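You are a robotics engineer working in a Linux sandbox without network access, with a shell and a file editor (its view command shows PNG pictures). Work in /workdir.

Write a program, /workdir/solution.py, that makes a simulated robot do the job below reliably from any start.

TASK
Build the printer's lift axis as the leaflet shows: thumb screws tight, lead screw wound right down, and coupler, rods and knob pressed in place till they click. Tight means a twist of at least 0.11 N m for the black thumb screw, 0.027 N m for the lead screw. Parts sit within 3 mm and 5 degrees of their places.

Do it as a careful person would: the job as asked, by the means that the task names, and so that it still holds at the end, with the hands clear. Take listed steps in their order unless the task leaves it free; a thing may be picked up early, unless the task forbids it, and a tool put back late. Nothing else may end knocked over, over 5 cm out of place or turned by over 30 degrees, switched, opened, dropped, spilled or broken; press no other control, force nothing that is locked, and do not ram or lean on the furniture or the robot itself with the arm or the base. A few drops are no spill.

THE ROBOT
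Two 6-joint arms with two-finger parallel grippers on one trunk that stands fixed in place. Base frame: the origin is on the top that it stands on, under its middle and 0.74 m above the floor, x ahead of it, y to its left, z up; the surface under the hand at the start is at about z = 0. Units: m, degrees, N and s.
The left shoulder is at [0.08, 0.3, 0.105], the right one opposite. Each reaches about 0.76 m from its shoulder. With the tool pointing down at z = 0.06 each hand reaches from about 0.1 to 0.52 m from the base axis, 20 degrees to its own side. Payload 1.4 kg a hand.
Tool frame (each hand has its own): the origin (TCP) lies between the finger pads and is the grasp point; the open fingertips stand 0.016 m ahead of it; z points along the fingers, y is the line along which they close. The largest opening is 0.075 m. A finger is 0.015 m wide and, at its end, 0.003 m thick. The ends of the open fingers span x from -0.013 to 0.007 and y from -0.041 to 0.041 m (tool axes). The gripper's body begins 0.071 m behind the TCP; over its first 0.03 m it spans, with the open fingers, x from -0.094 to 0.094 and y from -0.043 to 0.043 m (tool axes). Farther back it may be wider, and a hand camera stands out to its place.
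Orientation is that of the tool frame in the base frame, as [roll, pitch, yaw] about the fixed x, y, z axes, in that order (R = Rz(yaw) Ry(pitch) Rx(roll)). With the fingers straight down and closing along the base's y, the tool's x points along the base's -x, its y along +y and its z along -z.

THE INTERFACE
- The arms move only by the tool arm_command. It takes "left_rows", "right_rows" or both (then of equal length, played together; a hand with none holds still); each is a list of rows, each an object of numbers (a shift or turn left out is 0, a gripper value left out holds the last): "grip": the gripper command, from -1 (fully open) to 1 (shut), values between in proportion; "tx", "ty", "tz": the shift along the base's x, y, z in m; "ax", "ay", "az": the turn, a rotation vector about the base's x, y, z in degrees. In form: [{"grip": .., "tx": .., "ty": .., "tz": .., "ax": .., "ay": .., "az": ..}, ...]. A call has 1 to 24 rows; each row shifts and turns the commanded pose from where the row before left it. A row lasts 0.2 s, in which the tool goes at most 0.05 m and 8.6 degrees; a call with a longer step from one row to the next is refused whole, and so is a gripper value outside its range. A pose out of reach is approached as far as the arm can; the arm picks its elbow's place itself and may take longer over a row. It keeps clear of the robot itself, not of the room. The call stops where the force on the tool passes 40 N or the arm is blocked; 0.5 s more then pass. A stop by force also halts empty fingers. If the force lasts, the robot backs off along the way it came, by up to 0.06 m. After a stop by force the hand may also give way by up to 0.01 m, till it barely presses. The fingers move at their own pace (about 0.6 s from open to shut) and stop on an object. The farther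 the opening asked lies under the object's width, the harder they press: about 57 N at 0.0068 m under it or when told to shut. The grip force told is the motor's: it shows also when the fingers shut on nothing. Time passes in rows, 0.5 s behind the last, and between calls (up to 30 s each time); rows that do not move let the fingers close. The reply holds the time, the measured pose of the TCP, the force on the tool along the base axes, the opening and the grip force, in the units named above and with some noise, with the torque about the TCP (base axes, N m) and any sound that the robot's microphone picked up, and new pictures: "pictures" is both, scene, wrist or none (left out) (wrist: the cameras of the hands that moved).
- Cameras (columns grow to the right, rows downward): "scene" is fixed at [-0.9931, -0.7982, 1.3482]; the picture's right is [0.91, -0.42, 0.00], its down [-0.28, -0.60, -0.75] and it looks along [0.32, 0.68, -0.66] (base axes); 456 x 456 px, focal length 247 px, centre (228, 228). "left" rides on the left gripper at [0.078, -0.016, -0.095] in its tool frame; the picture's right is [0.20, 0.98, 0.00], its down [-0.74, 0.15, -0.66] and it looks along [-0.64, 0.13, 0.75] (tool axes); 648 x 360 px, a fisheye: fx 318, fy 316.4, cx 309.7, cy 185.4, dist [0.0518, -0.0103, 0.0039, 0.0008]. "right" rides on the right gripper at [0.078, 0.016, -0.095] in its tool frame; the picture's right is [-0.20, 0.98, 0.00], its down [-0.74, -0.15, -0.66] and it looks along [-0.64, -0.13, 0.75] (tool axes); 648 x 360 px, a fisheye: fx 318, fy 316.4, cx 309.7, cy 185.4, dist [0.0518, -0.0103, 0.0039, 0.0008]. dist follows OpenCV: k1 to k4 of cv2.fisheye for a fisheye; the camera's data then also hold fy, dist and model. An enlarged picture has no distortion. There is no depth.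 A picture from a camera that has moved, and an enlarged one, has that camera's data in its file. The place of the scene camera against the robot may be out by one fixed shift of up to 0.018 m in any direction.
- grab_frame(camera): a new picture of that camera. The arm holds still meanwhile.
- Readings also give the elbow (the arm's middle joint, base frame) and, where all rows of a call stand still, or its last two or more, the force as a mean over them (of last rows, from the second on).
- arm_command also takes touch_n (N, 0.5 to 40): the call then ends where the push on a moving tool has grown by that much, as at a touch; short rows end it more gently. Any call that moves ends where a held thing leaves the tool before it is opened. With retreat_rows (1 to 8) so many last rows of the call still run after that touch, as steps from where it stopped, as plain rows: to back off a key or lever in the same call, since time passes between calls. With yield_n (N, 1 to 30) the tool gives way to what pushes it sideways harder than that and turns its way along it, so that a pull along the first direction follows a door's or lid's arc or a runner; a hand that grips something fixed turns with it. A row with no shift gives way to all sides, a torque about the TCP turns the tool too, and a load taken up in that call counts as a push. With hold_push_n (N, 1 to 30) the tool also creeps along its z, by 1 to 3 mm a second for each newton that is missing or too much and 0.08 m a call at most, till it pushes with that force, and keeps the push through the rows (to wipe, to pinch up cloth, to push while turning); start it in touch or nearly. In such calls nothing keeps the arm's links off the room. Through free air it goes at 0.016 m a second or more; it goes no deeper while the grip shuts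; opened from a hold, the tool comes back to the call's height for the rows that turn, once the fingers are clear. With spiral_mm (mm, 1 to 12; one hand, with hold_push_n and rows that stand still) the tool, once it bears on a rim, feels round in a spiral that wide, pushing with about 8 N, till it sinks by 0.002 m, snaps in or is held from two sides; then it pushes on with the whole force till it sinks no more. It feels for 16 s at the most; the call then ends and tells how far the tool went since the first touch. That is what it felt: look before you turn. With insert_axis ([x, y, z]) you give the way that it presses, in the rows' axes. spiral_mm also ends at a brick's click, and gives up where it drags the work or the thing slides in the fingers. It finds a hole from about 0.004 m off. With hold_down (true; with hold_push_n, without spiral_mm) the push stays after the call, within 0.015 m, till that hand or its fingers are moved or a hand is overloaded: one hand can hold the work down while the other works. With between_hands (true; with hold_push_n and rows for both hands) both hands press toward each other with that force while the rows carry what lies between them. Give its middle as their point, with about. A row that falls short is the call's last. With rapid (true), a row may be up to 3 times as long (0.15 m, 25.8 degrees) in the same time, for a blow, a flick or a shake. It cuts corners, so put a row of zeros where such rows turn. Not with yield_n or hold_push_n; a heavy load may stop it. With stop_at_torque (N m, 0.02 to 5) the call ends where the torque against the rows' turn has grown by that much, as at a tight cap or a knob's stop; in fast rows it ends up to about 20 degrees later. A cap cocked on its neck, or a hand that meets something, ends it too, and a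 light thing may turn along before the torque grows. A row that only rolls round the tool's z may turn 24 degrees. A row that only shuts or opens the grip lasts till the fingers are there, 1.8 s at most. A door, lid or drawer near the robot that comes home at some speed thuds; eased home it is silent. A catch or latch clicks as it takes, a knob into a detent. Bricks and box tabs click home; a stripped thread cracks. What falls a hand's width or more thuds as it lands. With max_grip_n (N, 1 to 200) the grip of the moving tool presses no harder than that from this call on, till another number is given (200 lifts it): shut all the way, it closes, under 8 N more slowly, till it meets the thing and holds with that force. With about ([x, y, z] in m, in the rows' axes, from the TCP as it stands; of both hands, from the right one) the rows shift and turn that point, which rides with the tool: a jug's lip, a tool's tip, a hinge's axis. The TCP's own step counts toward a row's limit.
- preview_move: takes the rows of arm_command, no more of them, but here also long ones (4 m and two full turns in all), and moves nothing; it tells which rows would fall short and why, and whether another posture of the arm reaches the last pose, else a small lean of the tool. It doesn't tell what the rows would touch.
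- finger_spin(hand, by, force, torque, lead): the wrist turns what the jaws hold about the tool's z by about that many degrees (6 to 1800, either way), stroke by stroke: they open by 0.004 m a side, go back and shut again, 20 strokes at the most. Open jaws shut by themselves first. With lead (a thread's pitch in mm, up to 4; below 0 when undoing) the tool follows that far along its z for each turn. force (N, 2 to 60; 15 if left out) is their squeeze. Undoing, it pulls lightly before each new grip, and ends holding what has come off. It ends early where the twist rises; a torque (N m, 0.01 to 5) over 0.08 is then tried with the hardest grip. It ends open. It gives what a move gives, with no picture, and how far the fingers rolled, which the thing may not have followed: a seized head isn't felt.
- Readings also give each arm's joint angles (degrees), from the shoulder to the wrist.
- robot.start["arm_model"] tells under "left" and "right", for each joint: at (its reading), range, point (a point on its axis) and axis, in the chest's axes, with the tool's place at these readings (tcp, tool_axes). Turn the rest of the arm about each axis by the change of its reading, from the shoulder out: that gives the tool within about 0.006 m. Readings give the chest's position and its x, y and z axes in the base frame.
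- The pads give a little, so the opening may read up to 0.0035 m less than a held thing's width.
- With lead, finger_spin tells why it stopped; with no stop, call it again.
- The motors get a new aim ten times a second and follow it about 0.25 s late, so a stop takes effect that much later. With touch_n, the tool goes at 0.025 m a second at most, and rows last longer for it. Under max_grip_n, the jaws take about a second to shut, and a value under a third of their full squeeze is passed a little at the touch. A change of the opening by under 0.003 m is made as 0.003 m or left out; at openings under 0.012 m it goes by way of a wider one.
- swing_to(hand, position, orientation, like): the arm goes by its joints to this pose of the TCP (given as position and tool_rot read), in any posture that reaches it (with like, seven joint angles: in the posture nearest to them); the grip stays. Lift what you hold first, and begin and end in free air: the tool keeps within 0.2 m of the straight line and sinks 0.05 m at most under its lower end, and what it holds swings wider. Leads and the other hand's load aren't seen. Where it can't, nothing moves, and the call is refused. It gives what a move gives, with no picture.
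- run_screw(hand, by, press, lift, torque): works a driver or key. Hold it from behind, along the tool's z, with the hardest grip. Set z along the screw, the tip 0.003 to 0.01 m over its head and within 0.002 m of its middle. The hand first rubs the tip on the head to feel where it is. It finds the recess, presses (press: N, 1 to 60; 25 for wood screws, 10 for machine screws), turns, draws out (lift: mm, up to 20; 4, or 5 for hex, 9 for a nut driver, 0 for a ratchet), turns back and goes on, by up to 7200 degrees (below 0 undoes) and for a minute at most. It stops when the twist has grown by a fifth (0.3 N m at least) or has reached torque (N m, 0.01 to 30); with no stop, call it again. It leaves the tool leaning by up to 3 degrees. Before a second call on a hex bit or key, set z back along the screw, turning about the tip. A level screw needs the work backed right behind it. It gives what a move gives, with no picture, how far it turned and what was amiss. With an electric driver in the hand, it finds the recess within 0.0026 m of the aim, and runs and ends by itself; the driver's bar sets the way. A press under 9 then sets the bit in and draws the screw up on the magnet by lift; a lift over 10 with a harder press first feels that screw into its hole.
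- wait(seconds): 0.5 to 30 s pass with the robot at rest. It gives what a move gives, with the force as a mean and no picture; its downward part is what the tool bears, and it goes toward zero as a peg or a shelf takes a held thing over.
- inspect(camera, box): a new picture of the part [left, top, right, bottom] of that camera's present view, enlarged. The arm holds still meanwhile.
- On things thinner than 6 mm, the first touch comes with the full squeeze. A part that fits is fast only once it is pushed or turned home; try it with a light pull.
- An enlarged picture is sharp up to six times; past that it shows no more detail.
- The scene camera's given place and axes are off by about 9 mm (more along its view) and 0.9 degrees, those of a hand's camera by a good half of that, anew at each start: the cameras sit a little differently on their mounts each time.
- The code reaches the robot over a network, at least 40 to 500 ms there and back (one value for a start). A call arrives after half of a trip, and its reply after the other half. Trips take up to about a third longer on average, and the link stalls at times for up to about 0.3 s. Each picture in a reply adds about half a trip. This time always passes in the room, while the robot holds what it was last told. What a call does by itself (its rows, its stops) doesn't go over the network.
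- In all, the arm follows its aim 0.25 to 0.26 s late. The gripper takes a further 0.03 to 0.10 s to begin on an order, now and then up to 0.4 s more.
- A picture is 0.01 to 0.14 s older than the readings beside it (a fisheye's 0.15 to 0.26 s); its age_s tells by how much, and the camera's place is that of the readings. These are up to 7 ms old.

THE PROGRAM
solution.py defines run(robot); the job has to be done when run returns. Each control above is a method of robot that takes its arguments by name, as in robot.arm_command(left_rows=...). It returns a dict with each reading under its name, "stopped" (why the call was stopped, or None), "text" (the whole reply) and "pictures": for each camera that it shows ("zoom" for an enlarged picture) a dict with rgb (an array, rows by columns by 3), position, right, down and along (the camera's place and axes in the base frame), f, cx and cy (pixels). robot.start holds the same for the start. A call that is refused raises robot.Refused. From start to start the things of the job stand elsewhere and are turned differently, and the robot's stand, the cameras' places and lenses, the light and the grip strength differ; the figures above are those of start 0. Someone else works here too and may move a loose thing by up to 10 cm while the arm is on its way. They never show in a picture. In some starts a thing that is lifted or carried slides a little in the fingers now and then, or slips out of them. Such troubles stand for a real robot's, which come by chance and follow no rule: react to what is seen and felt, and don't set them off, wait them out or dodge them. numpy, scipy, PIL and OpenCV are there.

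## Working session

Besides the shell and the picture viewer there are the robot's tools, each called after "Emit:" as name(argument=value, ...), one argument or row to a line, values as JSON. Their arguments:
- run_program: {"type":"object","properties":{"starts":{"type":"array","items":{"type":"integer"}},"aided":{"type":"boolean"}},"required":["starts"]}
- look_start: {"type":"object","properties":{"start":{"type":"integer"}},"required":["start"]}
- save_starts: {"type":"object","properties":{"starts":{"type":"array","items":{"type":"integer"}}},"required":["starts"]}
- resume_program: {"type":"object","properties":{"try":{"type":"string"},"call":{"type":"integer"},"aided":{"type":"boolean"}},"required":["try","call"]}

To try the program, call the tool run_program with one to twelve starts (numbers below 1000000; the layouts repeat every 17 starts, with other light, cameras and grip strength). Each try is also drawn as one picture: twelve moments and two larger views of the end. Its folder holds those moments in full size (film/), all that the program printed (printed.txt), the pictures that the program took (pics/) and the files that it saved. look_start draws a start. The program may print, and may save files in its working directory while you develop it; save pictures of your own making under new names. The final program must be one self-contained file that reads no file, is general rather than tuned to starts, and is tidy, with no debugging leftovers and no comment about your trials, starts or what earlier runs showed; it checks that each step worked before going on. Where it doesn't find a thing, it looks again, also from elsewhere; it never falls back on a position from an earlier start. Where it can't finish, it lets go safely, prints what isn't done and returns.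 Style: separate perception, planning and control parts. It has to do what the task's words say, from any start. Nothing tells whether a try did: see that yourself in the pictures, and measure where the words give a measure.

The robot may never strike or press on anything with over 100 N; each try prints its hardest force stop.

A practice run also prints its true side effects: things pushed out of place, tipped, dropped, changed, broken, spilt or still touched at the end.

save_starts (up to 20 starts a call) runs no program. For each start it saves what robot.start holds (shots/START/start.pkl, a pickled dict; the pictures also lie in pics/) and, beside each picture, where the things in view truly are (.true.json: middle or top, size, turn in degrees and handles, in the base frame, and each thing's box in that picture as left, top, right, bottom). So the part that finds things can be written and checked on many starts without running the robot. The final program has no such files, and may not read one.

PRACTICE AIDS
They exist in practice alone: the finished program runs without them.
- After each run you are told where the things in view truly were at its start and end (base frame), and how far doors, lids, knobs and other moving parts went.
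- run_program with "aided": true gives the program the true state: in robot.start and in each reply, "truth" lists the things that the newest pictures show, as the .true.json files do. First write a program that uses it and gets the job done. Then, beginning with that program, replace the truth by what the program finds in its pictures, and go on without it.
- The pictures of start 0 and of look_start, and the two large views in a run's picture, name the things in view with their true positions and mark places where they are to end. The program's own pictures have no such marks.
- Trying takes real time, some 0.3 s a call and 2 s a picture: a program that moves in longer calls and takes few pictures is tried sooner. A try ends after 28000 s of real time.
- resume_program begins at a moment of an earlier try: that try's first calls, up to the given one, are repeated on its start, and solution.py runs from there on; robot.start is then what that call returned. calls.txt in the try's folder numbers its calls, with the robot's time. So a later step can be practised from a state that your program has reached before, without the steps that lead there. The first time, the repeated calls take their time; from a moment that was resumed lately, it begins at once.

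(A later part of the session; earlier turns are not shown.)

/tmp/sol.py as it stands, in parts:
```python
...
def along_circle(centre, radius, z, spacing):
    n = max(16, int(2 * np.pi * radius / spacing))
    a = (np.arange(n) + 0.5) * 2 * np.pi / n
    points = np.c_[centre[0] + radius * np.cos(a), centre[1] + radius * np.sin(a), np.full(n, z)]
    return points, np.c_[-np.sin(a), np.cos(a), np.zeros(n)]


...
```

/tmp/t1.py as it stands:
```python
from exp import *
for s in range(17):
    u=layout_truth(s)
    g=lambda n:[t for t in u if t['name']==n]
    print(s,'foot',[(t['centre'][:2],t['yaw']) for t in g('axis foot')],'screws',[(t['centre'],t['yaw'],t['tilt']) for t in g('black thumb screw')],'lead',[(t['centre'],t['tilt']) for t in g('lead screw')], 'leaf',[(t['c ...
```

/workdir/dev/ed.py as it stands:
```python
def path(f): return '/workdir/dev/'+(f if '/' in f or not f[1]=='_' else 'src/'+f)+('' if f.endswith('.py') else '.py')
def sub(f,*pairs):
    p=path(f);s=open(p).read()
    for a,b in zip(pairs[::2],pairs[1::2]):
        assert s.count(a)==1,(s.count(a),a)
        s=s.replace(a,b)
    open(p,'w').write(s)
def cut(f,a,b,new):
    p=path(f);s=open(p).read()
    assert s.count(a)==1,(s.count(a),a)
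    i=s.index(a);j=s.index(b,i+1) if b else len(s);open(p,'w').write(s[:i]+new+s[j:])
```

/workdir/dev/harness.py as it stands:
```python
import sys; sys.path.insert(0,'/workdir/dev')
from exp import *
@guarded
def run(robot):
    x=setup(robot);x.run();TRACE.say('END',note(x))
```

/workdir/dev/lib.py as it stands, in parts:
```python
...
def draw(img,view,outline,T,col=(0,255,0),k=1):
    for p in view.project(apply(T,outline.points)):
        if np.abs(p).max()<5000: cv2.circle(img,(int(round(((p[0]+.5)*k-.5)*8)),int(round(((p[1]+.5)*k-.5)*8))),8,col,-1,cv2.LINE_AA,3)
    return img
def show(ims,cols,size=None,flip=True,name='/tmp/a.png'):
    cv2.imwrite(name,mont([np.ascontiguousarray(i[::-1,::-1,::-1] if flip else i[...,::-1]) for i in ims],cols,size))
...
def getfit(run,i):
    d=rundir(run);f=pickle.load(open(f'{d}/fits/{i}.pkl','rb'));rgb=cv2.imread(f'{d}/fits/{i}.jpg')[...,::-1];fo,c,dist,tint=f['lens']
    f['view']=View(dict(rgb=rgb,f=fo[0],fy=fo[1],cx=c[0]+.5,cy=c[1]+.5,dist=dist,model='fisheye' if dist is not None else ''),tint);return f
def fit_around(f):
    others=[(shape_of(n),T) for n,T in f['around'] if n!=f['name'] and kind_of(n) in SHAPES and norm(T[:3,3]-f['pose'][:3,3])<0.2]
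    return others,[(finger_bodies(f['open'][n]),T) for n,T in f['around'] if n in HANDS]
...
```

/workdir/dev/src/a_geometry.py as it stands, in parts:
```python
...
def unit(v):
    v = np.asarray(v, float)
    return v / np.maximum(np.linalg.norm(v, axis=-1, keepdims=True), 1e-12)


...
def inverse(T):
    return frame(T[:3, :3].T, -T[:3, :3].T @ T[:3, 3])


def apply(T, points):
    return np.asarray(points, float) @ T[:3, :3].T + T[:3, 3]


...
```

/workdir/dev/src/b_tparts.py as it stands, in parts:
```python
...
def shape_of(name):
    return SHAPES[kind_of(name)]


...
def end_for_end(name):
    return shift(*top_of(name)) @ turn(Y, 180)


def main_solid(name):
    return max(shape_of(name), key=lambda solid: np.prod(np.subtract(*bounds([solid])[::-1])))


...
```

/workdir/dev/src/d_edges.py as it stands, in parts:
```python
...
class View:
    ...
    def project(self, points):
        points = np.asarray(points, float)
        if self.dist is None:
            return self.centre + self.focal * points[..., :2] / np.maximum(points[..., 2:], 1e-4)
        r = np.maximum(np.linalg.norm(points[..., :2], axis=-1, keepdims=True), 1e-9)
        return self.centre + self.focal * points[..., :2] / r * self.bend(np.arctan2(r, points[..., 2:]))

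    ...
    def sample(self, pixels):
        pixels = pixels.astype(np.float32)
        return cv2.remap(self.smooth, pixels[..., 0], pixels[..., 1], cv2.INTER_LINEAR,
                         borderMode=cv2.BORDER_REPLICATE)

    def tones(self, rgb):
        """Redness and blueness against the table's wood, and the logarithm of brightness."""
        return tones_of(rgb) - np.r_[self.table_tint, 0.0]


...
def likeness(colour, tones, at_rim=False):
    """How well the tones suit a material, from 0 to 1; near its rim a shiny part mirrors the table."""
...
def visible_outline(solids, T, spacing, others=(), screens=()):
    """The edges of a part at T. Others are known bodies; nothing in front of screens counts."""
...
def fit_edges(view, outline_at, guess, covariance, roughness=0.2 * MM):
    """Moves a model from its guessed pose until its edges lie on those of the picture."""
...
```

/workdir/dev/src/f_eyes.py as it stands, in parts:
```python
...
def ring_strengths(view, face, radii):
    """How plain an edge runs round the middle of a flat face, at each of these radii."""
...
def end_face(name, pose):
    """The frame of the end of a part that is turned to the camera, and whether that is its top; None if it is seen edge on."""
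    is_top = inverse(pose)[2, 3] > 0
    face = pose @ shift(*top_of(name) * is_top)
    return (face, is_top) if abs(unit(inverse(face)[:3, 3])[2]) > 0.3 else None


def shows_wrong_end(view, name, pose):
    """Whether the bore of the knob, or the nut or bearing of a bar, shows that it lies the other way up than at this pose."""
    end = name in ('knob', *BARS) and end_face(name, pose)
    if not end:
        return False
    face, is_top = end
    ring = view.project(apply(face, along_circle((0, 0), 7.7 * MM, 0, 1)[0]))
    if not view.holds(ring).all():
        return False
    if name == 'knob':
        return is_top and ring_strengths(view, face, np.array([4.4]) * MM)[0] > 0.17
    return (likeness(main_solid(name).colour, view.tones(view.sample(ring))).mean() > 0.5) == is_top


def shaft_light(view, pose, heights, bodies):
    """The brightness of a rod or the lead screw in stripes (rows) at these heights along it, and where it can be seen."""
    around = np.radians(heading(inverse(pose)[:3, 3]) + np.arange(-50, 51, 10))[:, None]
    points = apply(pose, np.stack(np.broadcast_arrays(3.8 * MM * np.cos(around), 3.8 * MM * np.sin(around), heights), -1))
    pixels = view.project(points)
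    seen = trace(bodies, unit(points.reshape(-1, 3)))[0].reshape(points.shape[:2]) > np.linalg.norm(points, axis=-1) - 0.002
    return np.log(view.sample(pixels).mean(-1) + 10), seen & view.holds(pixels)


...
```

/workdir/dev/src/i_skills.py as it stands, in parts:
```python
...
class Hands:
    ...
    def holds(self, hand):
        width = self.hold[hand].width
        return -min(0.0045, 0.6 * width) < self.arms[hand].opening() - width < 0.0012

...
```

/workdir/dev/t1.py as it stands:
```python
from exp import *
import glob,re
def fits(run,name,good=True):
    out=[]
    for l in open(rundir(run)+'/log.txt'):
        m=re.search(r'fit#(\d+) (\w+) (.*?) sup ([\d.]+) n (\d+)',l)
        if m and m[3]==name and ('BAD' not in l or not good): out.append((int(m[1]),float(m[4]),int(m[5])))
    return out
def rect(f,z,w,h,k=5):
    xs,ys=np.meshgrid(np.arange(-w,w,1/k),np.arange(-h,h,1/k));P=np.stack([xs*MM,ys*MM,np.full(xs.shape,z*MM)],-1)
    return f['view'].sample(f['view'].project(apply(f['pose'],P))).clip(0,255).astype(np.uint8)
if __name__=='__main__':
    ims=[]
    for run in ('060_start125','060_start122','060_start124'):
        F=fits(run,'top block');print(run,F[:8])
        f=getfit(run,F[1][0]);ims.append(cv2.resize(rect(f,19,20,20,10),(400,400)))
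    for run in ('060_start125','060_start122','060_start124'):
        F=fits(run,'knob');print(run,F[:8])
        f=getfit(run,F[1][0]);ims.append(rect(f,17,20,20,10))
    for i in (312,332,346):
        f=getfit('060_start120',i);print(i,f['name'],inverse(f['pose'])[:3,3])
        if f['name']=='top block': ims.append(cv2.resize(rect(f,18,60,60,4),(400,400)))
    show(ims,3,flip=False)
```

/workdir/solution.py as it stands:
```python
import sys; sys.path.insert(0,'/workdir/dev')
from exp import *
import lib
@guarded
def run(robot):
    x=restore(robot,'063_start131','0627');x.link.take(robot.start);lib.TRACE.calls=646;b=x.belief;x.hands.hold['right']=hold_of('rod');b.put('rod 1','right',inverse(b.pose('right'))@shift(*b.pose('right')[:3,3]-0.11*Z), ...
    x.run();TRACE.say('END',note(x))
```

Emit:
resume_program(
  try="063_start131",
  call=646,
  aided=true,
)

```text
start 131: the program ran to its end; ended at 2249 s after 541 calls; force stops 0; side effects: none; picture: runs/069_start131/film.png
truly, at the start (base frame, m): axis foot middle [0.292, -0.062, 0.023], turned -71.0 degrees; lift motor middle [0.427, -0.01, 0.03], turned 23.0 degrees; motor strap middle [0.223, 0.102, 0.004], turned -78.0 degrees; stop sleeve middle [0.334, 0.166, 0.03], turned 111.0 degrees; stop sleeve middle [0.408, 0.241, 0.03], turned 136.0 degrees; brass bushing middle [0.263, 0.207, 0.012], turned 90.0 degrees; lift carriage middle [0.249, -0.215, 0.01], turned 137.0 degrees; top block middle [0.26, -0.348, 0.009], turned 64.0 degrees; black thumb screw middle [0.453, -0.262, 0.009], turned 38.0 degrees; guide rod middle [0.412, -0.136, 0.09], turned 90.0 degrees; black thumb screw middle [0.445, -0.309, 0.009], turned 90.0 degrees; guide rod middle [0.412,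 -0.178, 0.09], turned 90.0 degrees; shaft coupler middle [0.312, 0.073, 0.01], turned 65.0 degrees; lead screw middle [0.412, -0.22, 0.073], turned 90.0 degrees; jog knob middle [0.319, 0.119, 0.009], turned 175.0 degrees; filament drive wheel middle [0.38, 0.372, 0.009], turned 90.0 degrees
truly, at the end (base frame, m): axis foot middle [0.293, -0.061, 0.023], turned -71.0 degrees; lift motor middle [0.293, -0.061, 0.038], turned 19.0 degrees; motor strap middle [0.293, -0.061, 0.05], turned -71.0 degrees; stop sleeve middle [0.334, 0.166, 0.03], turned 111.0 degrees; brass bushing middle [0.187, -0.097, 0.012], turned -12.0 degrees; stop sleeve middle [0.408, 0.241, 0.03], turned 136.0 degrees; brass bushing middle [0.263, 0.207, 0.012], turned 90.0 degrees; lift carriage middle [0.249, -0.215, 0.01], turned 137.0 degrees; top block middle [0.26, -0.348, 0.009], turned 64.0 degrees; black thumb screw middle [0.322, -0.051, 0.053], turned 37.0 degrees; guide rod middle [0.279, -0.022, 0.093], turned 77.0 degrees; black thumb screw middle [0.263, -0.072, 0.053], turned -124.0 degrees; guide rod middle [0.306, -0.101, 0.093], turned 109.0 degrees; shaft coupler middle [0.293, -0.061, 0.069], turned -160.0 degrees; lead screw middle [0.412, -0.22, 0.073], turned 90.0 degrees; jog knob middle [0.32, 0.12, 0.009], turned 175.0 degrees
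The lift axis is built.
```

```bash
cd /workdir/dev; grep -v "stage\|reply\|fit#.* foot" ../runs/069*/log.txt | cut -c1-170 | head -70
```

```text
[651 1363] fit#0 left rod 1 sup 0.62 n 96 surprise 2.0  [ 5.7 -1.2  0.  -0.4 -2.6 -0.4]
[652 1363] fit#1 right rod 1 sup 0.20 n 111 surprise 1.4 BAD [ 0.6  0.2 -0.5  0.1  0.1 -0. ]
[654 1363] fit#2 left rod 1 sup 0.76 n 94 surprise 0.7  [ 0.   0.3  0.2  0.7 -0.1  0. ]
[654 1363] fit#3 right rod 1 sup 0.27 n 124 surprise 2.1 BAD [ 0.4  1.1  1.1  1.3 -0.4  0. ]
[654 1363] fit#4 left rod 1 sup 0.74 n 94 surprise 0.7  [-0.1  0.8  0.1  0.6  0.   0.1]
[654 1363] fit#5 right rod 1 sup 0.17 n 107 surprise 1.3 BAD [ 0.6  1.  -0.3 -0.2 -0.   0.1]
[654 1363] fit#6 left rod 1 sup 0.67 n 93 surprise 0.5  [-0.   0.5  0.1  0.4 -0.   0. ]
[654 1363] fit#7 right rod 1 sup 0.21 n 111 surprise 1.7 BAD [ 1.   0.6 -0.2 -0.4  0.   0. ]
[654 1363] fit#8 right rod 1 sup 0.31 n 152 surprise 0.7  [ 0.8 -0.2 -0.1  0.5  0.1 -0. ]
[654 1363] fit#9 left rod 1 sup 0.22 n 142 surprise 1.5 BAD [ 1.1 -0.5 -0.8 -0.2 -0.2 -0. ]
[654 1363] fit#10 right rod 1 sup 0.25 n 140 surprise 2.8 BAD [10.9 -1.1 -2.4 -0.8 -4.  -0.9]
[654 1363] fit#11 left rod 1 sup 0.64 n 95 surprise 2.6  [11.2 -2.  -1.4 -1.2 -6.4 -1. ]
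[654 1363] fit#12 right rod 1 sup 0.27 n 66 surprise 2.3 BAD [ 8.8 -0.3  0.1  0.  -4.1 -0.3]
[654 1363] fit#13 left rod 1 sup 0.30 n 65 surprise 1.7  [-6.7  1.4 -0.1  0.5  2.2  0.5]
[654 1363] held name=rod 1 merits=[0.34 0.38 0.34 0.34 0.19 0.32 0.15] changes=[[5, -1, 0, 0, -3, 0], [6, 2, -10, 2, -3, 0], [6, 1, -10, 1, -3, -1], [6, 2, 0, 1, -3, 0], 
[655 1363] slippage name=rod 1 found=[-16, -21, -14, -21, -19, -21, -29, -28, -29, -30, -27, -29, -29, -28, -31, -31, -28, -31, -31, -32, -32, -34, -37, -36, -37]
[655 1363] review name=rod 1 pinch=[0.0002 0.0022 0.111 ] tilt=11.3154 at=[0.2734 0.023  0.0706] hole=None
[655 1363] STEP fit the rod 1 cpu 4 rss 165 foot [0.292, -0.061] -71 | screw 2 [1, 0, 0]/0 | coupler [1, 0, -1]/0
[657 1371] slippage name=rod 1 found=[-12, -15, -22, -20, -19, -20, -25, -27, -23, -32, -28, -28, -31, -34, -34, -34, -28, -32, -34, -35, -33, -32, -35, -36, -35]
[661 1374] fit#16 left rod 1 sup 0.81 n 97 surprise 2.2  [ 0.4  2.  -1.2 -0.5  0.1  0.1]
[662 1374] fit#17 right rod 1 sup 0.21 n 104 surprise 1.0 BAD [-0.1 -0.7 -0.4 -0.6  0.2 -0. ]
[664 1374] fit#18 left rod 1 sup 0.78 n 97 surprise 0.4  [ 0.   0.5  0.1  0.3 -0.   0. ]
[664 1374] fit#19 right rod 1 sup 0.17 n 108 surprise 1.2 BAD [-0.1 -0.6  0.1 -0.5 -0.1 -0. ]
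[664 1374] fit#20 left rod 1 sup 0.78 n 97 surprise 0.5  [ 0.1  0.5  0.1  0.3 -0.   0. ]
[664 1374] fit#21 right rod 1 sup 0.19 n 121 surprise 0.8 BAD [ 0.   0.4  0.1  0.5 -0.1  0. ]
[664 1374] fit#22 left rod 1 sup 0.78 n 97 surprise 0.5  [ 0.1  0.6  0.1  0.3 -0.   0. ]
[664 1374] fit#23 right rod 1 sup 0.20 n 114 surprise 1.0 BAD [ 0.   0.4  0.2  0.6 -0.1  0. ]
[664 1374] fit#24 right rod 1 sup 0.46 n 91 surprise 0.9  [-1.9  1.2  0.9  0.7  1.   0.3]
[664 1374] fit#25 left rod 1 sup 0.36 n 68 surprise 2.4  [-2.6  1.3  0.4  0.4  0.7  0.3]
[664 1374] fit#26 right rod 1 sup 0.38 n 88 surprise 0.9  [ 1.6 -0.5 -1.1 -0.5 -1.1 -0.2]
[664 1374] fit#27 left rod 1 sup 0.32 n 72 surprise 1.3  [ 1.6 -0.8 -0.6 -0.4 -1.  -0.2]
[664 1374] fit#28 right rod 1 sup 0.38 n 131 surprise 0.5  [ 0.3  0.5 -0.1  0.3 -0.1  0. ]
[664 1374] fit#29 left rod 1 sup 0.81 n 96 surprise 0.8  [ 0.6 -0.3 -0.3 -0.2 -0.4 -0.1]
[664 1374] held name=rod 1 merits=[0.44 0.39 0.39 0.4  0.38 0.32 0.49] changes=[[0, 2, -1, -1, 0, 0], [0, 3, -1, 0, 0, -2], [0, 3, -1, 0, 0, 0], [0, 2, -1, 0, 0, 0], [18,
[665 1374] slippage name=rod 1 found=[-4, -14, -12, -18, 2, -19, -23, -24, -26, -29, -28, -28, -22, -25, -20, -16, -12, -13, -12, -18, -11, -15, -17, -20, -20, -20]
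[670 1388] enter name=rod 1 attempt=0 push=0.0 past=0.7193 F=[0.2 1.8 2.2]
[674 1389] fit#32 left rod 1 sup 0.79 n 97 surprise 0.6  [-0.5  0.4 -0.1  0.2  0.3  0.1]
[675 1389] fit#33 right rod 1 sup 0.41 n 131 surprise 0.8  [ 0.   0.1  0.2  0.  -0.1 -0. ]
[677 1389] fit#34 left rod 1 sup 0.83 n 97 surprise 0.5  [ 0.   0.3  0.   0.1 -0.  -0. ]
[677 1389] fit#35 right rod 1 sup 0.44 n 131 surprise 1.2  [ 0.  -0.1  0.3  0.  -0.2 -0. ]
[677 1389] fit#36 left rod 1 sup 0.82 n 97 surprise 0.5  [ 0.   0.3  0.   0.1 -0.  -0. ]
[677 1389] fit#37 right rod 1 sup 0.44 n 131 surprise 1.3  [ 0.   0.1  0.3  0.1 -0.2 -0. ]
[677 1389] fit#38 left rod 1 sup 0.81 n 97 surprise 0.7  [ 0.1  0.5 -0.   0.2 -0.  -0. ]
[677 1389] fit#39 right rod 1 sup 0.40 n 130 surprise 0.9  [ 0.1  0.1  0.2  0.  -0.2 -0. ]
[677 1389] fit#40 right rod 1 sup 0.50 n 128 surprise 1.6  [ 5.5 -0.8 -1.6 -0.4 -2.8 -0.2]
[677 1389] fit#41 left rod 1 sup 0.33 n 103 surprise 0.7  [-0.7  0.4  0.2  0.1  0.2  0.2]
[677 1389] fit#42 right rod 1 sup 0.43 n 130 surprise 0.4  [ 0.1  0.   0.1  0.1 -0.  -0. ]
[677 1389] fit#43 left rod 1 sup 0.80 n 97 surprise 1.2  [ 0.8 -0.3 -0.3 -0.1 -0.2 -0. ]
[677 1389] fit#44 right rod 1 sup 0.42 n 129 surprise 0.3  [-0.6  0.1 -0.  -0.   0.2  0. ]
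[677 1389] fit#45 left rod 1 sup 0.79 n 97 surprise 1.4  [ 0.8 -0.4 -0.6 -0.2 -0.3 -0.1]
[677 1389] held name=rod 1 merits=[0.54 0.52 0.51 0.47 0.37 0.5  0.5 ] changes=[[0, 0, 0, 0, 0, 0], [0, 3, 0, 1, 0, 0], [0, 2, 0, 1, 0, 0], [-1, 0, 0, 0, 0, 1], [27, -4, 
[678 1389] slippage name=rod 1 found=[-4, -8, -15, -13, 1, -19, -16, -24, -27, -26, -30, -26, -22, -24, -20, -19, -10, -16, -9, -13, -11, -16, -12, -16, -18, -20]
[681 1402] enter name=rod 1 attempt=1 push=0.0 past=0.6581 F=[0.3 0.4 4.6]
[682 1404] enter name=rod 1 attempt=1 push=4.0 past=0.2621 F=[-0.3  1.2 10.1]
[686 1411] enter name=rod 1 attempt=2 push=0.0 past=0.2849 F=[-0.1  1.7  3.8]
[687 1413] enter name=rod 1 attempt=2 push=4.0 past=0.2788 F=[-2.2  0.2  7.9]
[692 1421] enter name=rod 1 attempt=3 push=0.0 past=0.5858 F=[0.1 2.  4. ]
[693 1423] enter name=rod 1 attempt=3 push=4.0 past=0.007 F=[-1.2 -0.7  8.7]
[703 1437] enter name=rod 1 attempt=4 push=0.0 past=0.5694 F=[-0.4  0.1  3.9]
[704 1439] enter name=rod 1 attempt=4 push=4.0 past=-0.14 F=[-1.3  0.7  8.8]
[710 1448] enter name=rod 1 attempt=5 push=0.0 past=0.5634 F=[-0.9  1.9  3.5]
[711 1451] enter name=rod 1 attempt=5 push=4.0 past=0.0727 F=[-0.8  0.4  8. ]
[715 1457] enter name=rod 1 attempt=6 push=0.0 past=0.59 F=[0.4 0.7 5.6]
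[716 1459] enter name=rod 1 attempt=6 push=4.0 past=0.0545 F=[-1.1 -1.   6.9]
[722 1468] enter name=rod 1 attempt=7 push=0.0 past=0.3669 F=[-0.3  1.9  2.7]
[723 1470] enter name=rod 1 attempt=7 push=4.0 past=0.582 F=[-0.7 -0.9  7.4]
[727 1477] enter name=rod 1 attempt=8 push=0.0 past=0.3244 F=[1.  1.2 2.5]
[728 1480] enter name=rod 1 attempt=8 push=4.0 past=0.1354 F=[ 0.7 -0.6  8.6]
[733 1487] enter name=rod 1 attempt=9 push=0.0 past=0.5651 F=[0.6 0.9 2. ]
[734 1490] enter name=rod 1 attempt=9 push=4.0 past=0.18 F=[-1.1 -0.2  7.9]
```

```bash
cd /workdir/dev; grep -v "stage\|reply\|fit#\|enter\|slippage\|held" ../runs/069*/log.txt | cut -c1-190 | head -30; echo ORIG; awk -F'[][ ]' '$2>=640 && $2<714' ../runs/063_start131/log.txt | grep -v "fit#" | cut -c1-220 | head
```

```text
[655 1363] review name=rod 1 pinch=[0.0002 0.0022 0.111 ] tilt=11.3154 at=[0.2734 0.023  0.0706] hole=None
[655 1363] STEP fit the rod 1 cpu 4 rss 165 foot [0.292, -0.061] -71 | screw 2 [1, 0, 0]/0 | coupler [1, 0, -1]/0
[744 1498] review name=rod 1 pinch=[0.0005 0.0063 0.1098] tilt=11.0386 at=[ 0.2822 -0.0186  0.0421] hole=None
[845 1650] review name=rod 1 pinch=[-0.0024  0.0059  0.1107] tilt=8.6921 at=[ 0.288  -0.0244  0.0424] hole=None
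[866 1678] review name=rod 1 pinch=[0.0003 0.0051 0.1094] tilt=11.5892 at=[ 0.27   -0.0212  0.0437] hole=None
[887 1708] review name=rod 1 pinch=[-0.004   0.0049  0.1095] tilt=7.4656 at=[ 0.4252 -0.1401  0.0454] hole=None
[908 1737] review name=rod 1 pinch=[-0.0001  0.004   0.1019] tilt=11.3108 at=[0.2901 0.0006 0.0669] hole=None
[933 1782] review name=rod 1 pinch=[-0.0029  0.0033  0.1129] tilt=19.664 at=[0.2965 0.0136 0.0669] hole=None
[942 1805] hunt name=stand merit=0.6328 change=[-2.6 -0.7  0.6  0.   0.2  0.1]
[942 1805] hunt name=stand merit=0.6318 change=[-2.7 -0.7  0.6  0.  -0.   0.1]
[942 1805] hunt name=stand merit=0.6318 change=[-2.7 -0.7  0.7 -0.1 -0.1  0.1]
[952 1817] review name=rod 1 pinch=[-0.0049  0.0039  0.1343] tilt=30.2962 at=[ 0.4174 -0.114   0.033 ] hole=None
[979 1867] review name=rod 1 pinch=[-0.0006  0.0037  0.1635] tilt=38.6504 at=[ 0.2899 -0.0315  0.0353] hole=None
[1005 1917] review name=rod 1 pinch=[0.0008 0.0025 0.1702] tilt=32.1538 at=[ 0.2759 -0.0209  0.0297] hole=None
[1037 1968] review name=rod 1 pinch=[-0.0016  0.0022  0.1473] tilt=36.2573 at=[ 0.4119 -0.134   0.0505] hole=None
[1052 2000] hunt name=rod 1 merit=0.1147 change=[  1.1   3.5 -11.8  -8.1   0.9  -1.2]
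[1052 2000] hunt name=rod 1 merit=0.0987 change=[  1.1   2.2 -10.1  -4.6   2.1   3.4]
[1052 2000] hunt name=rod 1 merit=0.0965 change=[ 2.3  3.8  5.3 -4.8  0.4  2. ]
[1056 2007] hunt name=rod 1 merit=0.2396 change=[1.2 1.8 7.9 0.9 5.3 4.7]
[1056 2007] hunt name=rod 1 merit=0.2388 change=[1.9 1.6 8.3 0.  5.1 1.7]
[1056 2007] hunt name=rod 1 merit=0.176 change=[-0.7  0.8 -0.4  3.3 -1.1  5.4]
[1064 2026] bar merit=0.752 middle=[ 0.26  -0.003  0.038] way=[ 0.24 -0.87  0.43]
[1064 2026] bar merit=0.3179 middle=[ 0.23  -0.168  0.008] way=[ 0.74 -0.68  0.04]
[1074 2047] roll name=rod 1 way=[[0.2174 0.0566 0.    ]] took=[4.]
[1077 2050] band low=0.052725792 high=nan
[1080 2055] band low=0.08730936 high=nan
[1083 2060] band low=0.0050201416 high=-0.86945724
[1083 2060] move name=rod 1 hand=right cost=3.4785 tilt=38.0 pinch=[0.    0.    0.108] relay=False
[1091 2079] SETTLE [[13.1, 38.1, 43.3], [11.6, 38.8, 43.0], [10.8, 38.9, 42.8], [11.5, -9.3, 15.2], [13.3, -9.3, 14.7], [17.1, -10.1, 14.6], [-0.7, 12.0, 6.4], [-1.1, 11.2, 6.2], [-0.7, 10.2
[1092 2081] gripped name=rod 1 w=0.009 miss=[-0.1  0.2 -0.6]
ORIG
[641 1344] gripped name=rod 1 w=0.009 miss=[-0.1  0.4  0.8]
[645 1353] slippage name=rod 1 found=[33, 38, 32, 33, 46, 31, 25, 21, 21, 20, 17, 9, 10, 19, 22, 10, 10, 13, 11, 10, 11, 9, 9, 13, 12, 10]
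[646 1353]   reply arm_command {} stopped in row 10 (right hand): the held thing left the tool; the commanded pose is now the measured one []
[646 1357] MISHAP Setback the right arm stopped: stopped in row 10 (right hand): the held thing left the tool; the commanded pose is now the measured one ['fit', 'put', 'arrive', 'approach', 'travel', 'follow']
[661 1390] identify name=rod 1 merits=[(0.32, 90, 79), (0.26, 90, -145), (0.25, 90, -53), (0.24, 90, 61)]
[665 1399] identify name=rod 1 merits=[(0.25, 90, -54), (0.22, 90, 64), (0.17, 90, -47), (0.17, 90, -111)]
[670 1411] identify name=rod 1 merits=[(0.13, 90, 97), (0.12, 90, 131), (0.12, 90, 73), (0.12, 90, -47)]
[673 1418] identify name=rod 1 merits=[(0.21, 90, 10), (0.1, 90, 168), (0.1, 90, 112), (0.1, 90, 44)]
[676 1422] identify name=rod 1 merits=[(0.08, 90, 131), (0.08, 90, 86), (0.07, 90, -63), (0.06, 90, 134)]
[679 1429] identify name=rod 1 merits=[(0.15, 90, 64), (0.1, 90, 88), (0.07, 90, 145), (0.07, 90, 1)]
```

```bash
cd /workdir/dev; awk -F'[][ ]' '$2>=1064 && $2<1125' ../runs/069*/log.txt | grep -v "stage" | cut -c1-260 | head -34
```

```text
[1064 2026] bar merit=0.752 middle=[ 0.26  -0.003  0.038] way=[ 0.24 -0.87  0.43]
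[1064 2026] bar merit=0.3179 middle=[ 0.23  -0.168  0.008] way=[ 0.74 -0.68  0.04]
[1066 2029] fit#342 right rod 1 sup 0.79 n 151 surprise 1.3  [-1.5 -2.1 -5.5 -1.   2.1  0. ]
[1070 2041] fit#343 left rod 1 sup 0.80 n 91 surprise 1.5  [-0.6 -1.4  0.4 -0.1  0.1 -0.1]
[1072 2043] fit#344 left rod 1 sup 0.78 n 91 surprise 0.2  [ 0.2 -0.   0.3  0.1  0.1 -0. ]
[1074 2047] fit#345 left rod 1 sup 0.78 n 92 surprise 0.2  [-0.   0.3 -0.   0.   0.1  0. ]
[1074 2047] roll name=rod 1 way=[[0.2174 0.0566 0.    ]] took=[4.]
[1076 2050] fit#346 left rod 1 sup 0.81 n 89 surprise 0.5  [ 0.3 -0.1  0.4  0.2  0.  -0.1]
[1077 2050] band low=0.052725792 high=nan
[1079 2055] fit#347 left rod 1 sup 0.74 n 148 surprise 1.5  [-0.5  1.6 -0.1 -0.2 -0.2  0.1]
[1080 2055] band low=0.08730936 high=nan
[1082 2060] fit#348 left rod 1 sup 0.85 n 148 surprise 1.4  [-0.2 -0.1 -1.4  0.2 -0.2 -0.1]
[1083 2060] band low=0.0050201416 high=-0.86945724
[1083 2060] move name=rod 1 hand=right cost=3.4785 tilt=38.0 pinch=[0.    0.    0.108] relay=False
[1088 2074] fit#349 right rod 1 sup 0.90 n 136 surprise 1.6  [ 0.4  1.  -0.2  0.2  0.2  0.1]
[1090 2077] fit#350 right rod 1 sup 0.78 n 70 surprise 1.0  [ 0.1  0.4  0.5  0.3 -0.1  0.2]
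[1091 2079] SETTLE [[13.1, 38.1, 43.3], [11.6, 38.8, 43.0], [10.8, 38.9, 42.8], [11.5, -9.3, 15.2], [13.3, -9.3, 14.7], [17.1, -10.1, 14.6], [-0.7, 12.0, 6.4], [-1.1, 11.2, 6.2], [-0.7, 10.2, 6.0], [3.4, -2.8, 12.2], [7.5, -4.6, 11.6], [8.5, -5.8, 11.2], [-0.5
[1092 2081] gripped name=rod 1 w=0.009 miss=[-0.1  0.2 -0.6]
[1099 2100] fit#351 left foot sup 0.75 n 304 surprise 0.7  [ 0.4  0.4 -0.2 -0.1 -0.  -0.2]
[1100 2100] fit#352 right foot sup 1.00 n 79 surprise 1.1  [-0.6  0.2 -0.1 -0.   0.1  0.1]
[1101 2100] fit#353 left rod 1 sup 0.83 n 138 surprise 1.3  [ 0.4  0.2 -1.1 -0.1 -0.3 -0. ]
[1102 2100] fit#354 right rod 1 sup 0.90 n 57 surprise 0.9  [0.2 0.  0.1 0.1 0.  0. ]
[1104 2100] fit#355 left rod 1 sup 0.79 n 138 surprise 0.5  [ 0.   0.1  0.1 -0.1  0.1 -0. ]
[1104 2100] fit#356 right rod 1 sup 0.83 n 57 surprise 1.3  [ 0.3  0.   0.2  0.2 -0.   0. ]
[1104 2100] fit#357 left rod 1 sup 0.80 n 139 surprise 0.5  [-0.3 -0.3  0.1 -0.2  0.2 -0. ]
[1104 2100] fit#358 right rod 1 sup 0.84 n 57 surprise 1.8  [ 0.7  0.2  0.3  0.1  0.  -0. ]
[1104 2100] fit#359 left rod 1 sup 0.80 n 140 surprise 0.5  [ 0.1  0.1  0.1 -0.1  0.1 -0. ]
[1104 2100] fit#360 right rod 1 sup 0.86 n 56 surprise 1.7  [ 1.   0.5  0.2  0.2 -0.2  0. ]
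[1104 2100] fit#361 right rod 1 sup 0.87 n 60 surprise 1.2  [ 0.3 -0.6  2.  -0.3 -0.1 -0. ]
[1104 2100] fit#362 left rod 1 sup 0.78 n 138 surprise 1.3  [-0.4  0.3 -0.4 -0.1  0.   0. ]
[1104 2100] fit#363 right rod 1 sup 0.88 n 58 surprise 0.3  [-0.2 -0.2  0.1 -0.1  0.1 -0. ]
[1104 2100] fit#364 left rod 1 sup 0.79 n 138 surprise 1.9  [-0.8  0.8 -0.9  0.1  0.2  0. ]
[1104 2100] fit#365 right rod 1 sup 0.87 n 56 surprise 0.5  [ 0.7 -0.3  0.5 -0.2 -0.2 -0. ]
[1104 2100] fit#366 left rod 1 sup 0.72 n 138 surprise 2.5  [-1.2  1.2 -0.6  0.2  0.3  0. ]
```

```bash
cd /workdir/dev; cat > t2.py <<'EOF'
from exp import *
ims=[]
for i in (264,265,266,291,298,302):
    f=getfit('063_start128',i);v=f['view'];T=f['pose'];n=f['name']
    face,is_top=end_face(n,T) or (None,None)
    eye=unit(inverse(T)[:3,3])
    s=''
    if face is not None:
        for r in (7.7,13.5):
            t=v.tones(v.sample(v.project(apply(face,along_circle((0,0),r*MM,0,1)[0]))));s+=' r%.0f %s %.2f'%(r,t.reshape(-1,3).mean(0).round(2),likeness('teal',t).mean())
    fit=fit_edges(v,lambda T:visible_outline(shape_of(n),T,0.0027,*fit_around(f)),f['guess'],f['prior'])
    print(i,n,'sup %.2f refit %.2f'%(f['sup'],fit.support),'cos %.2f'%eye[2],is_top,s)
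    im=v.rgb.copy();ims.append(draw(im,v,visible_outline(shape_of(n),fit.pose,0.006),fit.pose))
show(ims,3,size=(420,300))
EOF
python3 t2.py
```

```text
264 top block sup 0.65 refit 0.65 cos -0.47 False  r8 [-0.48  0.25  4.09] 0.71 r14 [-0.51  0.26  4.08] 0.79
265 top block sup 0.19 refit 0.48 cos -0.37 False  r8 [-0.27  0.21  3.93] 0.09 r14 [-0.3   0.22  3.92] 0.14
266 top block sup 0.43 refit 0.43 cos -0.52 False  r8 [-0.58  0.26  3.94] 0.92 r14 [-0.59  0.26  3.96] 0.92
291 top block sup 0.28 refit 0.70 cos -0.37 False  r8 [-0.27  0.22  3.93] 0.08 r14 [-0.31  0.21  3.92] 0.17
298 top block sup 0.50 refit 0.47 cos -0.15 None 
302 top block sup 0.37 refit 0.38 cos 0.16 None Traceback (most recent call last):
  File "/workdir/dev/t2.py", line 14, in <module>
    show(ims,3,size=(420,300))
    ~~~~^^^^^^^^^^^^^^^^^^^^^^
  File "/workdir/dev/lib.py", line 18, in show
    cv2.imwrite(name,mont([np.ascontiguousarray(i[::-1,::-1,::-1] if flip else i[...,::-1]) for i in ims],cols,size))
                     ~~~~^^^^^^^^^^^^^^^^^^^^^^^^^^^^^^^^^^^^^^^^^^^^^^^^^^^^^^^^^^^^^^^^^^^^^^^^^^^^^^^^^^^^^^^^^^^
  File "/workdir/dev/mont.py", line 3, in mont
    if size: ims=[cv2.resize(i,(int(i.shape[1]*size/i.shape[0]),size),interpolation=cv2.INTER_AREA) for i in ims]
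                                    ~~~~~~~~~~~~~~~^~~~~~~~~~~
TypeError: unsupported operand type(s) for /: 'tuple' and 'int'
```

View /tmp/a.png

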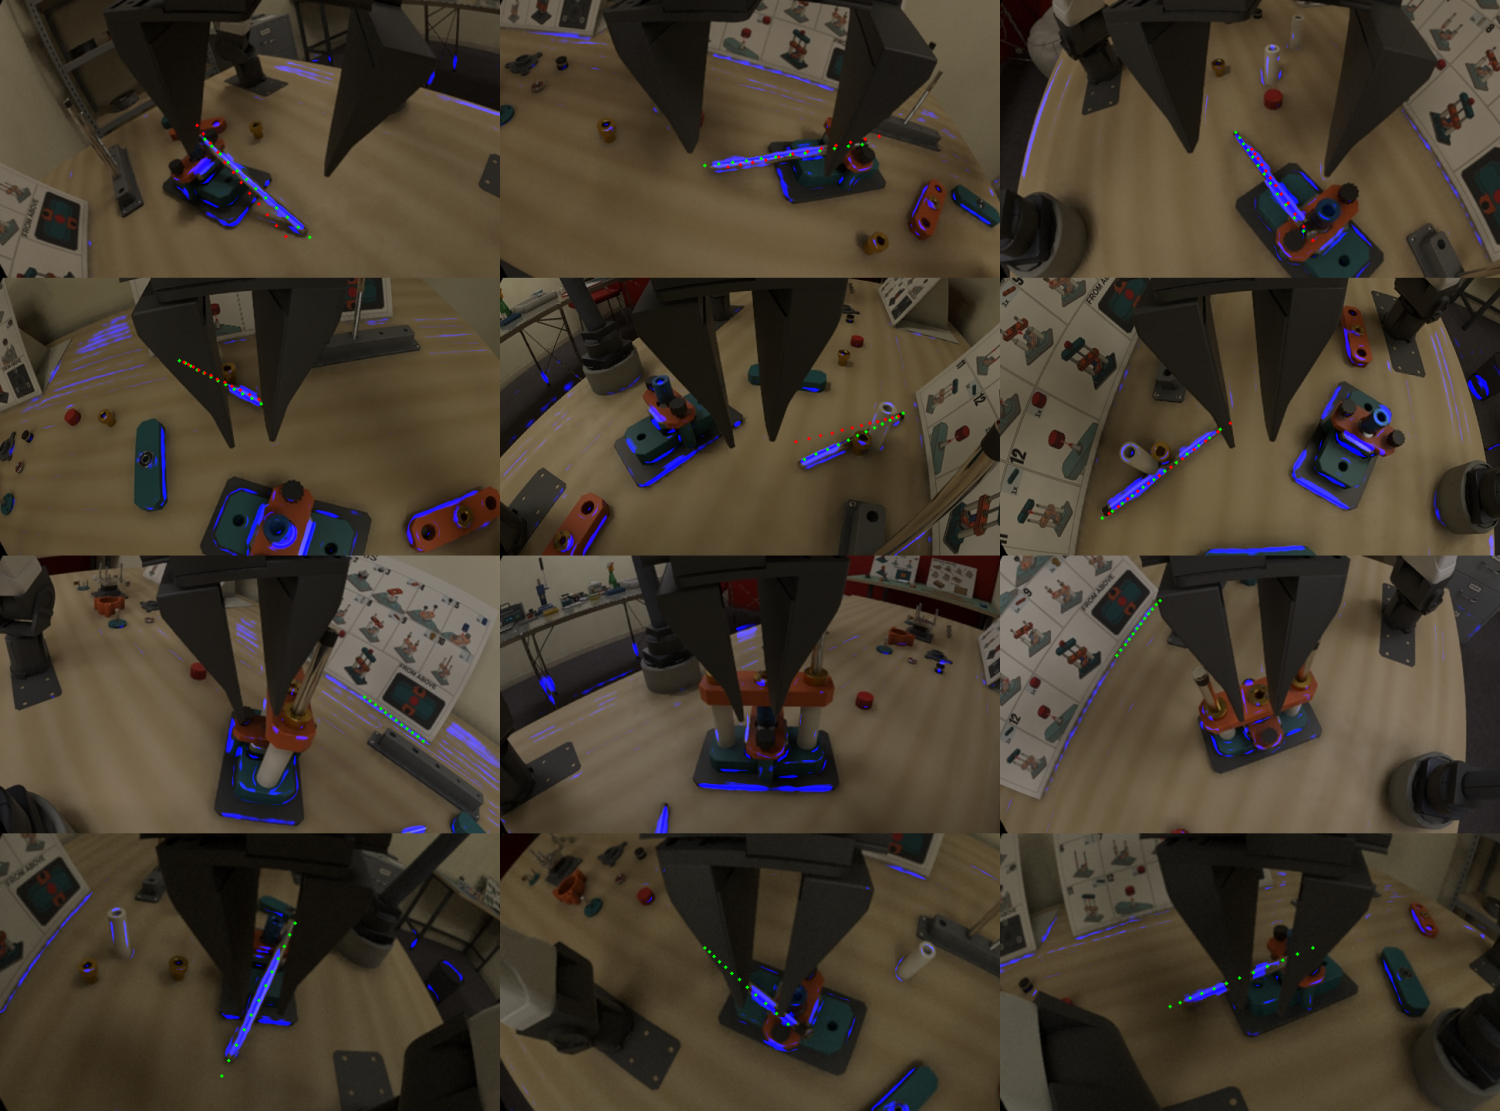

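```bash
cd /workdir/dev; cat > e1.py <<'EOF'
from ed import *
cut('f_eyes',"    ring = view.project(apply(face, along_circle((0, 0), 7.7 * MM","def shaft_light",'''    rings = np.array([view.project(apply(face, along_circle((0, 0), radius * MM, 0, 1)[0])) for radius in (7.7, 13.5)])
    if not view.holds(rings[0]).all():
        return False
    if name == 'knob':
        return is_top and ring_strengths(view, face, np.array([4.4]) * MM)[0] > 0.17
    inner, outer = likeness(main_solid(name).colour, view.tones(view.sample(rings))).mean(1)
    return inner > 0.5 if is_top else inner < 0.5 * outer - 0.1


''')
EOF
python3 e1.py; python3 - <<'EOF'
import sys; sys.path.insert(0,'/workdir/dev')
from t1 import *
for i in (264,265,266,291):
    f=getfit('063_start128',i);print(shows_wrong_end(f['view'],f['name'],f['pose']),shows_wrong_end(f['view'],f['name'],f['pose']@end_for_end(f['name'])))
for run in ('063_start129','063_start130','063_start133','063_start136'):
  for n in BARS:
    o=[]
    for i,_,_ in fits(run,n)[:4]:
        f=getfit(run,i);o.append('%d%d'%(shows_wrong_end(f['view'],n,f['pose']),shows_wrong_end(f['view'],n,f['pose']@end_for_end(n))))
    print(run,n,o)
EOF
cp harness.py ../solution.py
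```

```text
False True
False False
False True
False False
063_start129 carriage ['01', '01', '01', '01']
063_start129 top block ['01', '01', '01', '01']
063_start130 carriage ['01', '01', '01', '01']
063_start130 top block ['01', '01', '01', '00']
063_start133 carriage ['01', '01', '01', '01']
063_start133 top block ['01', '01', '01', '00']
063_start136 carriage ['01', '01', '01', '01']
063_start136 top block ['01', '01', '01', '01']
```

```bash
cd /workdir/dev; grep -n "MISHAP" ../runs/063_start133/log.txt | cut -c1-140; awk -F'[][ ]' '$2>=1120 && $2<1165' ../runs/063_start132/log.txt | grep -v "fit#.* foot\|fit#.*rod\|hunt" | cut -c1-200 | tail -32
```

```text
261:[620 1156] MISHAP Setback the coupler does not go in ['fit', 'put', 'lower', 'enter']
301:[663 1200] MISHAP Setback the coupler does not go in ['fit', 'put', 'lower', 'enter']
[1129 1987] fit#324 right lead screw sup 0.75 n 56 surprise 1.9  [ 0.1  0.6  0.5  0.2 -0.   0. ]
[1129 1987] fit#325 right lead screw sup 0.79 n 64 surprise 0.5  [ 0.8 -0.2 -0.  -0.1 -0.3 -0. ]
[1129 1987] fit#326 left lead screw sup 0.33 n 61 surprise 1.9  [-2.3  0.2 -1.   0.2  2.1  0. ]
[1129 1987] fit#327 right lead screw sup 0.85 n 55 surprise 1.3  [ 2.8 -0.4  0.1 -0.3 -1.7 -0. ]
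[1129 1987] fit#328 left lead screw sup 0.38 n 61 surprise 1.8  [-1.4  0.2 -0.7  0.2  1.6  0. ]
[1129 1987] fit#329 right lead screw sup 0.83 n 56 surprise 0.5  [ 1.  -0.1  0.2 -0.1 -0.7 -0. ]
[1129 1987] fit#330 left lead screw sup 0.56 n 63 surprise 4.0  [-4.9  0.6 -1.8  0.4  4.5  0.1]
[1129 1987] held name=lead screw merits=[0.6  0.64 0.59 0.54 0.45 0.44 0.54] changes=[[1, 0, 0, 0, 0, 0], [1, 0, 4, 0, 0, 0], [1, 0, 2, 0, 0, 0], [1, 0, -6, 0, 0, 1], [6, -1, -14, -1, -3, 0], [5, -1, 
[1130 1987] thread rise=-3.9 level=0.0269 below=0.0788 above=0.0056
[1131 1987] fit#331 left lead screw sup 0.82 n 61 surprise 0.4  [ 0.1 -0.1  0.4 -0.   0.1 -0. ]
[1132 1987] fit#332 right lead screw sup 0.78 n 49 surprise 1.3  [ 0.1  0.1 -0.   0.2 -0.  -0. ]
[1141 2006] enter name=lead screw attempt=1 push=0.0 past=3.7759 F=[0.9 0.4 0.5]
[1143 2010] lowered name=lead screw height=37.7053 floor=32.0 F=[0.6 0.2 3.4] lat=[2.  3.7]
[1145 2011]   reply arm_command {} None ['heard: thud']
[1146 2012] fit#333 right lead screw sup 0.27 n 88 surprise 2.1 BAD [-0.3 -1.6 -1.3  0.4 -0.2  0. ]
[1147 2012] fit#334 left lead screw sup 0.04 n 96 surprise 1.0 BAD [-0.  -0.   0.6 -0.   1.  -0. ]
[1149 2012] fit#335 right lead screw sup 0.43 n 82 surprise 1.0 BAD [ 0.4 -0.3  2.4  0.3  1.2 -0. ]
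[1149 2012] fit#336 left lead screw sup 0.17 n 76 surprise 3.8 BAD [ 4.  -0.2 -1.4  0.1  1.  -0. ]
[1149 2012] fit#337 right lead screw sup 0.42 n 92 surprise 1.4 BAD [ 0.9 -0.2 -0.4  0.6  2.1 -0. ]
[1149 2012] fit#338 left lead screw sup 0.11 n 98 surprise 1.5 BAD [ 1.3  0.2  0.4 -0.2  1.6 -0. ]
[1149 2012] fit#339 right lead screw sup 0.40 n 87 surprise 1.3 BAD [ 0.7 -0.3  0.4  0.3  2.  -0. ]
[1149 2012] fit#340 left lead screw sup 0.08 n 93 surprise 1.9 BAD [ 1.9  0.1  1.8 -0.1  0.9 -0. ]
[1156 2027] fit#342 right lead screw sup 0.08 n 60 surprise 1.6 BAD [-0.1 -1.2  0.   0.4  0.   0. ]
[1157 2027] fit#343 right lead screw sup 0.42 n 88 surprise 1.3 BAD [ 0.  -0.6  2.8  0.1  1.9  0. ]
[1157 2027] fit#344 right lead screw sup 0.42 n 75 surprise 0.7 BAD [ 0.3 -0.4 -0.  -0.3  0.9 -0. ]
[1157 2027] fit#345 right lead screw sup 0.42 n 79 surprise 0.4 BAD [-0.  -0.4 -0.  -0.3  0.2 -0. ]
[1160 2034] fit#347 right lead screw sup 0.24 n 62 surprise 1.7 BAD [-1.   0.4  0.  -0.4 -0.8 -0. ]
[1161 2034] fit#348 right lead screw sup 0.28 n 64 surprise 0.5 BAD [-0.3 -0.1  0.1  0.5  0.2 -0. ]
[1161 2034] fit#349 right lead screw sup 0.31 n 76 surprise 0.2 BAD [-0.1 -0.   0.5  0.2 -0.1 -0. ]
[1161 2034] fit#350 right lead screw sup 0.27 n 61 surprise 0.2 BAD [ 0.   0.1 -0.  -0.2  0.1 -0. ]
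[1161 2034] check name=lead screw seen=None off=[ 0.  0. 32.] angle=0.0
[1161 2034] MISHAP Missing the lead screw is not where it was ['fit', 'check']
```

```bash
cd /workdir/dev; grep -h "lowered name=\(lead\|screw\)" ../runs/06*/log.txt | grep -v "floor=0.0" | sed 's/.*name=\([a-z]*\).*height=\([-0-9.]*\) floor=\([0-9.]*\).*/\1 \2 \3/' | awk '{k=$1" "$3; a[k]=a[k]" "sprintf("%.1f",$2)} END{for(k in a) print k":"a[k]}'; awk -F'[][ ]' '$2>=575 && $2<700' ../runs/063_start133/log.txt | grep -v "fit#.* foot\|fit#.*motor\|hunt" | cut -c1-170 | awk 'NR<16 || /MISHAP|move|gripped|lowered|check|bore|held/' | head -40
```

```text
screw 10.3: 11.3
lead 32.0: 31.9 32.0 31.7 31.5 31.3 32.0 31.8 31.6 31.9 32.3 31.6 37.7 32.4 30.8 34.1 31.3
screw 5.3: 5.7 5.8 5.3 6.8 4.5 5.5 7.3 5.3 5.8 7.5 5.2 7.3 7.9 5.5 4.9 5.6 7.1 4.9 5.5 5.2 5.6 3.6 5.4 5.5 5.1 5.7 4.9 7.9 6.0 6.4 5.3 7.1 5.8
[580 1101] fit#135 right screw 1 sup 0.66 n 96 surprise 0.7  [ 0.1  0.  -0.4 -0.  -0.  -0. ]
[581 1101] fit#136 left screw 1 sup 0.74 n 40 surprise 1.3  [ 0.1 -0.   0.4  0.1 -0.   0. ]
[586 1106]   reply arm_command {'stop_at_torque': 0.15} stopped in row 3 (right hand): the torque grew by the amount asked; the commanded pose is now the measured one []
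[586 1108] stroke name=screw 1 height=0.5379 turned=5.531 twist=-0.03 F=[1. 1. 3.] miss=[ 0.1 -0.1 -0. ]
[591 1114] fit#137 right screw 1 sup 0.75 n 89 surprise 2.0  [-1.   0.1  0.7  0.   0.1  0. ]
[592 1114] fit#138 left screw 1 sup 0.92 n 91 surprise 2.0  [-0.2 -0.2 -0.8  0.1  0.   0. ]
[592 1114] check name=screw 1 seen=True off=[-0.1545 -0.013   0.4963] angle=0.7244
[592 1114] STEP fit the coupler cpu 80 rss 499 foot [0.309, -0.265] 27 | screw 1 [0, 0, 0]/0 | screw 2 [0, 1, 0]/0
[592 1114] move name=coupler hand=left cost=6.6033 tilt=55.0 pinch=[-0.0016  0.      0.0161] relay=False
[595 1120] fit#139 left coupler sup 0.91 n 149 surprise 1.2  [ 0.1  0.2 -0.2  0.8 -0.4  0. ]
[597 1122] fit#140 left coupler sup 0.90 n 90 surprise 0.9  [-0.3 -0.1 -0.1 -0.7  0.  -0. ]
[603 1130] gripped name=coupler w=0.0179 miss=[ 0.6 -0.4 -0.4]
[615 1149] fit#145 left coupler sup 1.00 n 62 surprise 2.1  [-0.9 -0.2 -1.5 -0.  -0.7  0. ]
[616 1149] fit#146 right coupler sup 0.99 n 73 surprise 1.8  [ 0.9  0.1  0.1 -0.1  0.7 -0. ]
[620 1156] MISHAP Setback the coupler does not go in ['fit', 'put', 'lower', 'enter']
[633 1166] held name=coupler merits=[0.87 0.83 0.83 0.83 0.82 0.83 0.83] changes=[[0, 0, 0, 0, 0, 0], [0, 0, 0, 0, 0, 1], [0, 0, 0, 0, 0, 0], [0, 0, 0, 0, 0, 0], [0, 0, 0
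[654 1186] held name=coupler merits=[0.86 0.82 0.83 0.84 0.81 0.81 0.81] changes=[[0, 0, 0, 0, 1, 0], [0, 0, 0, 1, 1, 0], [0, 0, 0, 1, 1, 0], [0, 0, 0, 0, 1, 0], [1, 0, 0
[663 1200] MISHAP Setback the coupler does not go in ['fit', 'put', 'lower', 'enter']
[677 1209] held name=coupler merits=[0.87 0.81 0.81 0.82 0.83 0.83 0.83] changes=[[0, 0, 0, 0, -1, 0], [0, 0, 0, 0, -2, 0], [0, 0, 0, 0, -2, -1], [0, 0, 0, 0, -1, 1], [0,
[691 1221] held name=coupler merits=[0.86 0.82 0.82 0.73 0.81 0.79 0.83] changes=[[0, 0, 0, 0, 0, 0], [0, 0, 0, -1, 0, -1], [0, 0, 0, -1, 0, -1], [1, 0, 0, 1, -3, -1], [0
[696 1236] lowered name=coupler height=0.9787 floor=2.0 F=[ 1.  -1.9  1.3] lat=[-0.7 -0.3]
```

```bash
cd /workdir/dev; awk -F'[][ ]' '$2>=603 && $2<697' ../runs/063_start133/log.txt | grep "reply\|SETTLE\|enter" | cut -c1-330 | head -14
```

```text
[620 1156] MISHAP Setback the coupler does not go in ['fit', 'put', 'lower', 'enter']
[644 1182] SETTLE [[5.8, -4.7, 14.0], [4.8, -5.4, 11.6], [5.4, -5.5, 11.3], [0.7, 0.7, 8.4], [0.1, 1.0, 6.3], [0.1, -0.4, 4.1], [1.6, -0.8, 4.5], [-1.5, 2.2, -2.5], [1.6, -0.3, 3.1], [-0.0, -0.3, -3.0], [-0.4, 0.9, -2.0], [-0.7, 0.6, -2.3], [0.2, -0.3, 3.0]] dq [ 0.05  0.1  -0.88  0.85  0.18  0.06] q [-60.  44.  64.  20.  26.  2
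[645 1184] enter name=coupler attempt=0 push=0.0 past=0.9864 F=[0.  0.6 2.5]
[663 1200] MISHAP Setback the coupler does not go in ['fit', 'put', 'lower', 'enter']
[682 1219] enter name=coupler attempt=0 push=0.0 past=1.799 F=[-0.9  1.6  3.6]
[693 1228] enter name=coupler attempt=1 push=0.0 past=2.1568 F=[-1.3  1.2  4.6]
[694 1231] enter name=coupler attempt=1 push=4.0 past=8.7489 F=[0.  0.2 3.4]
```

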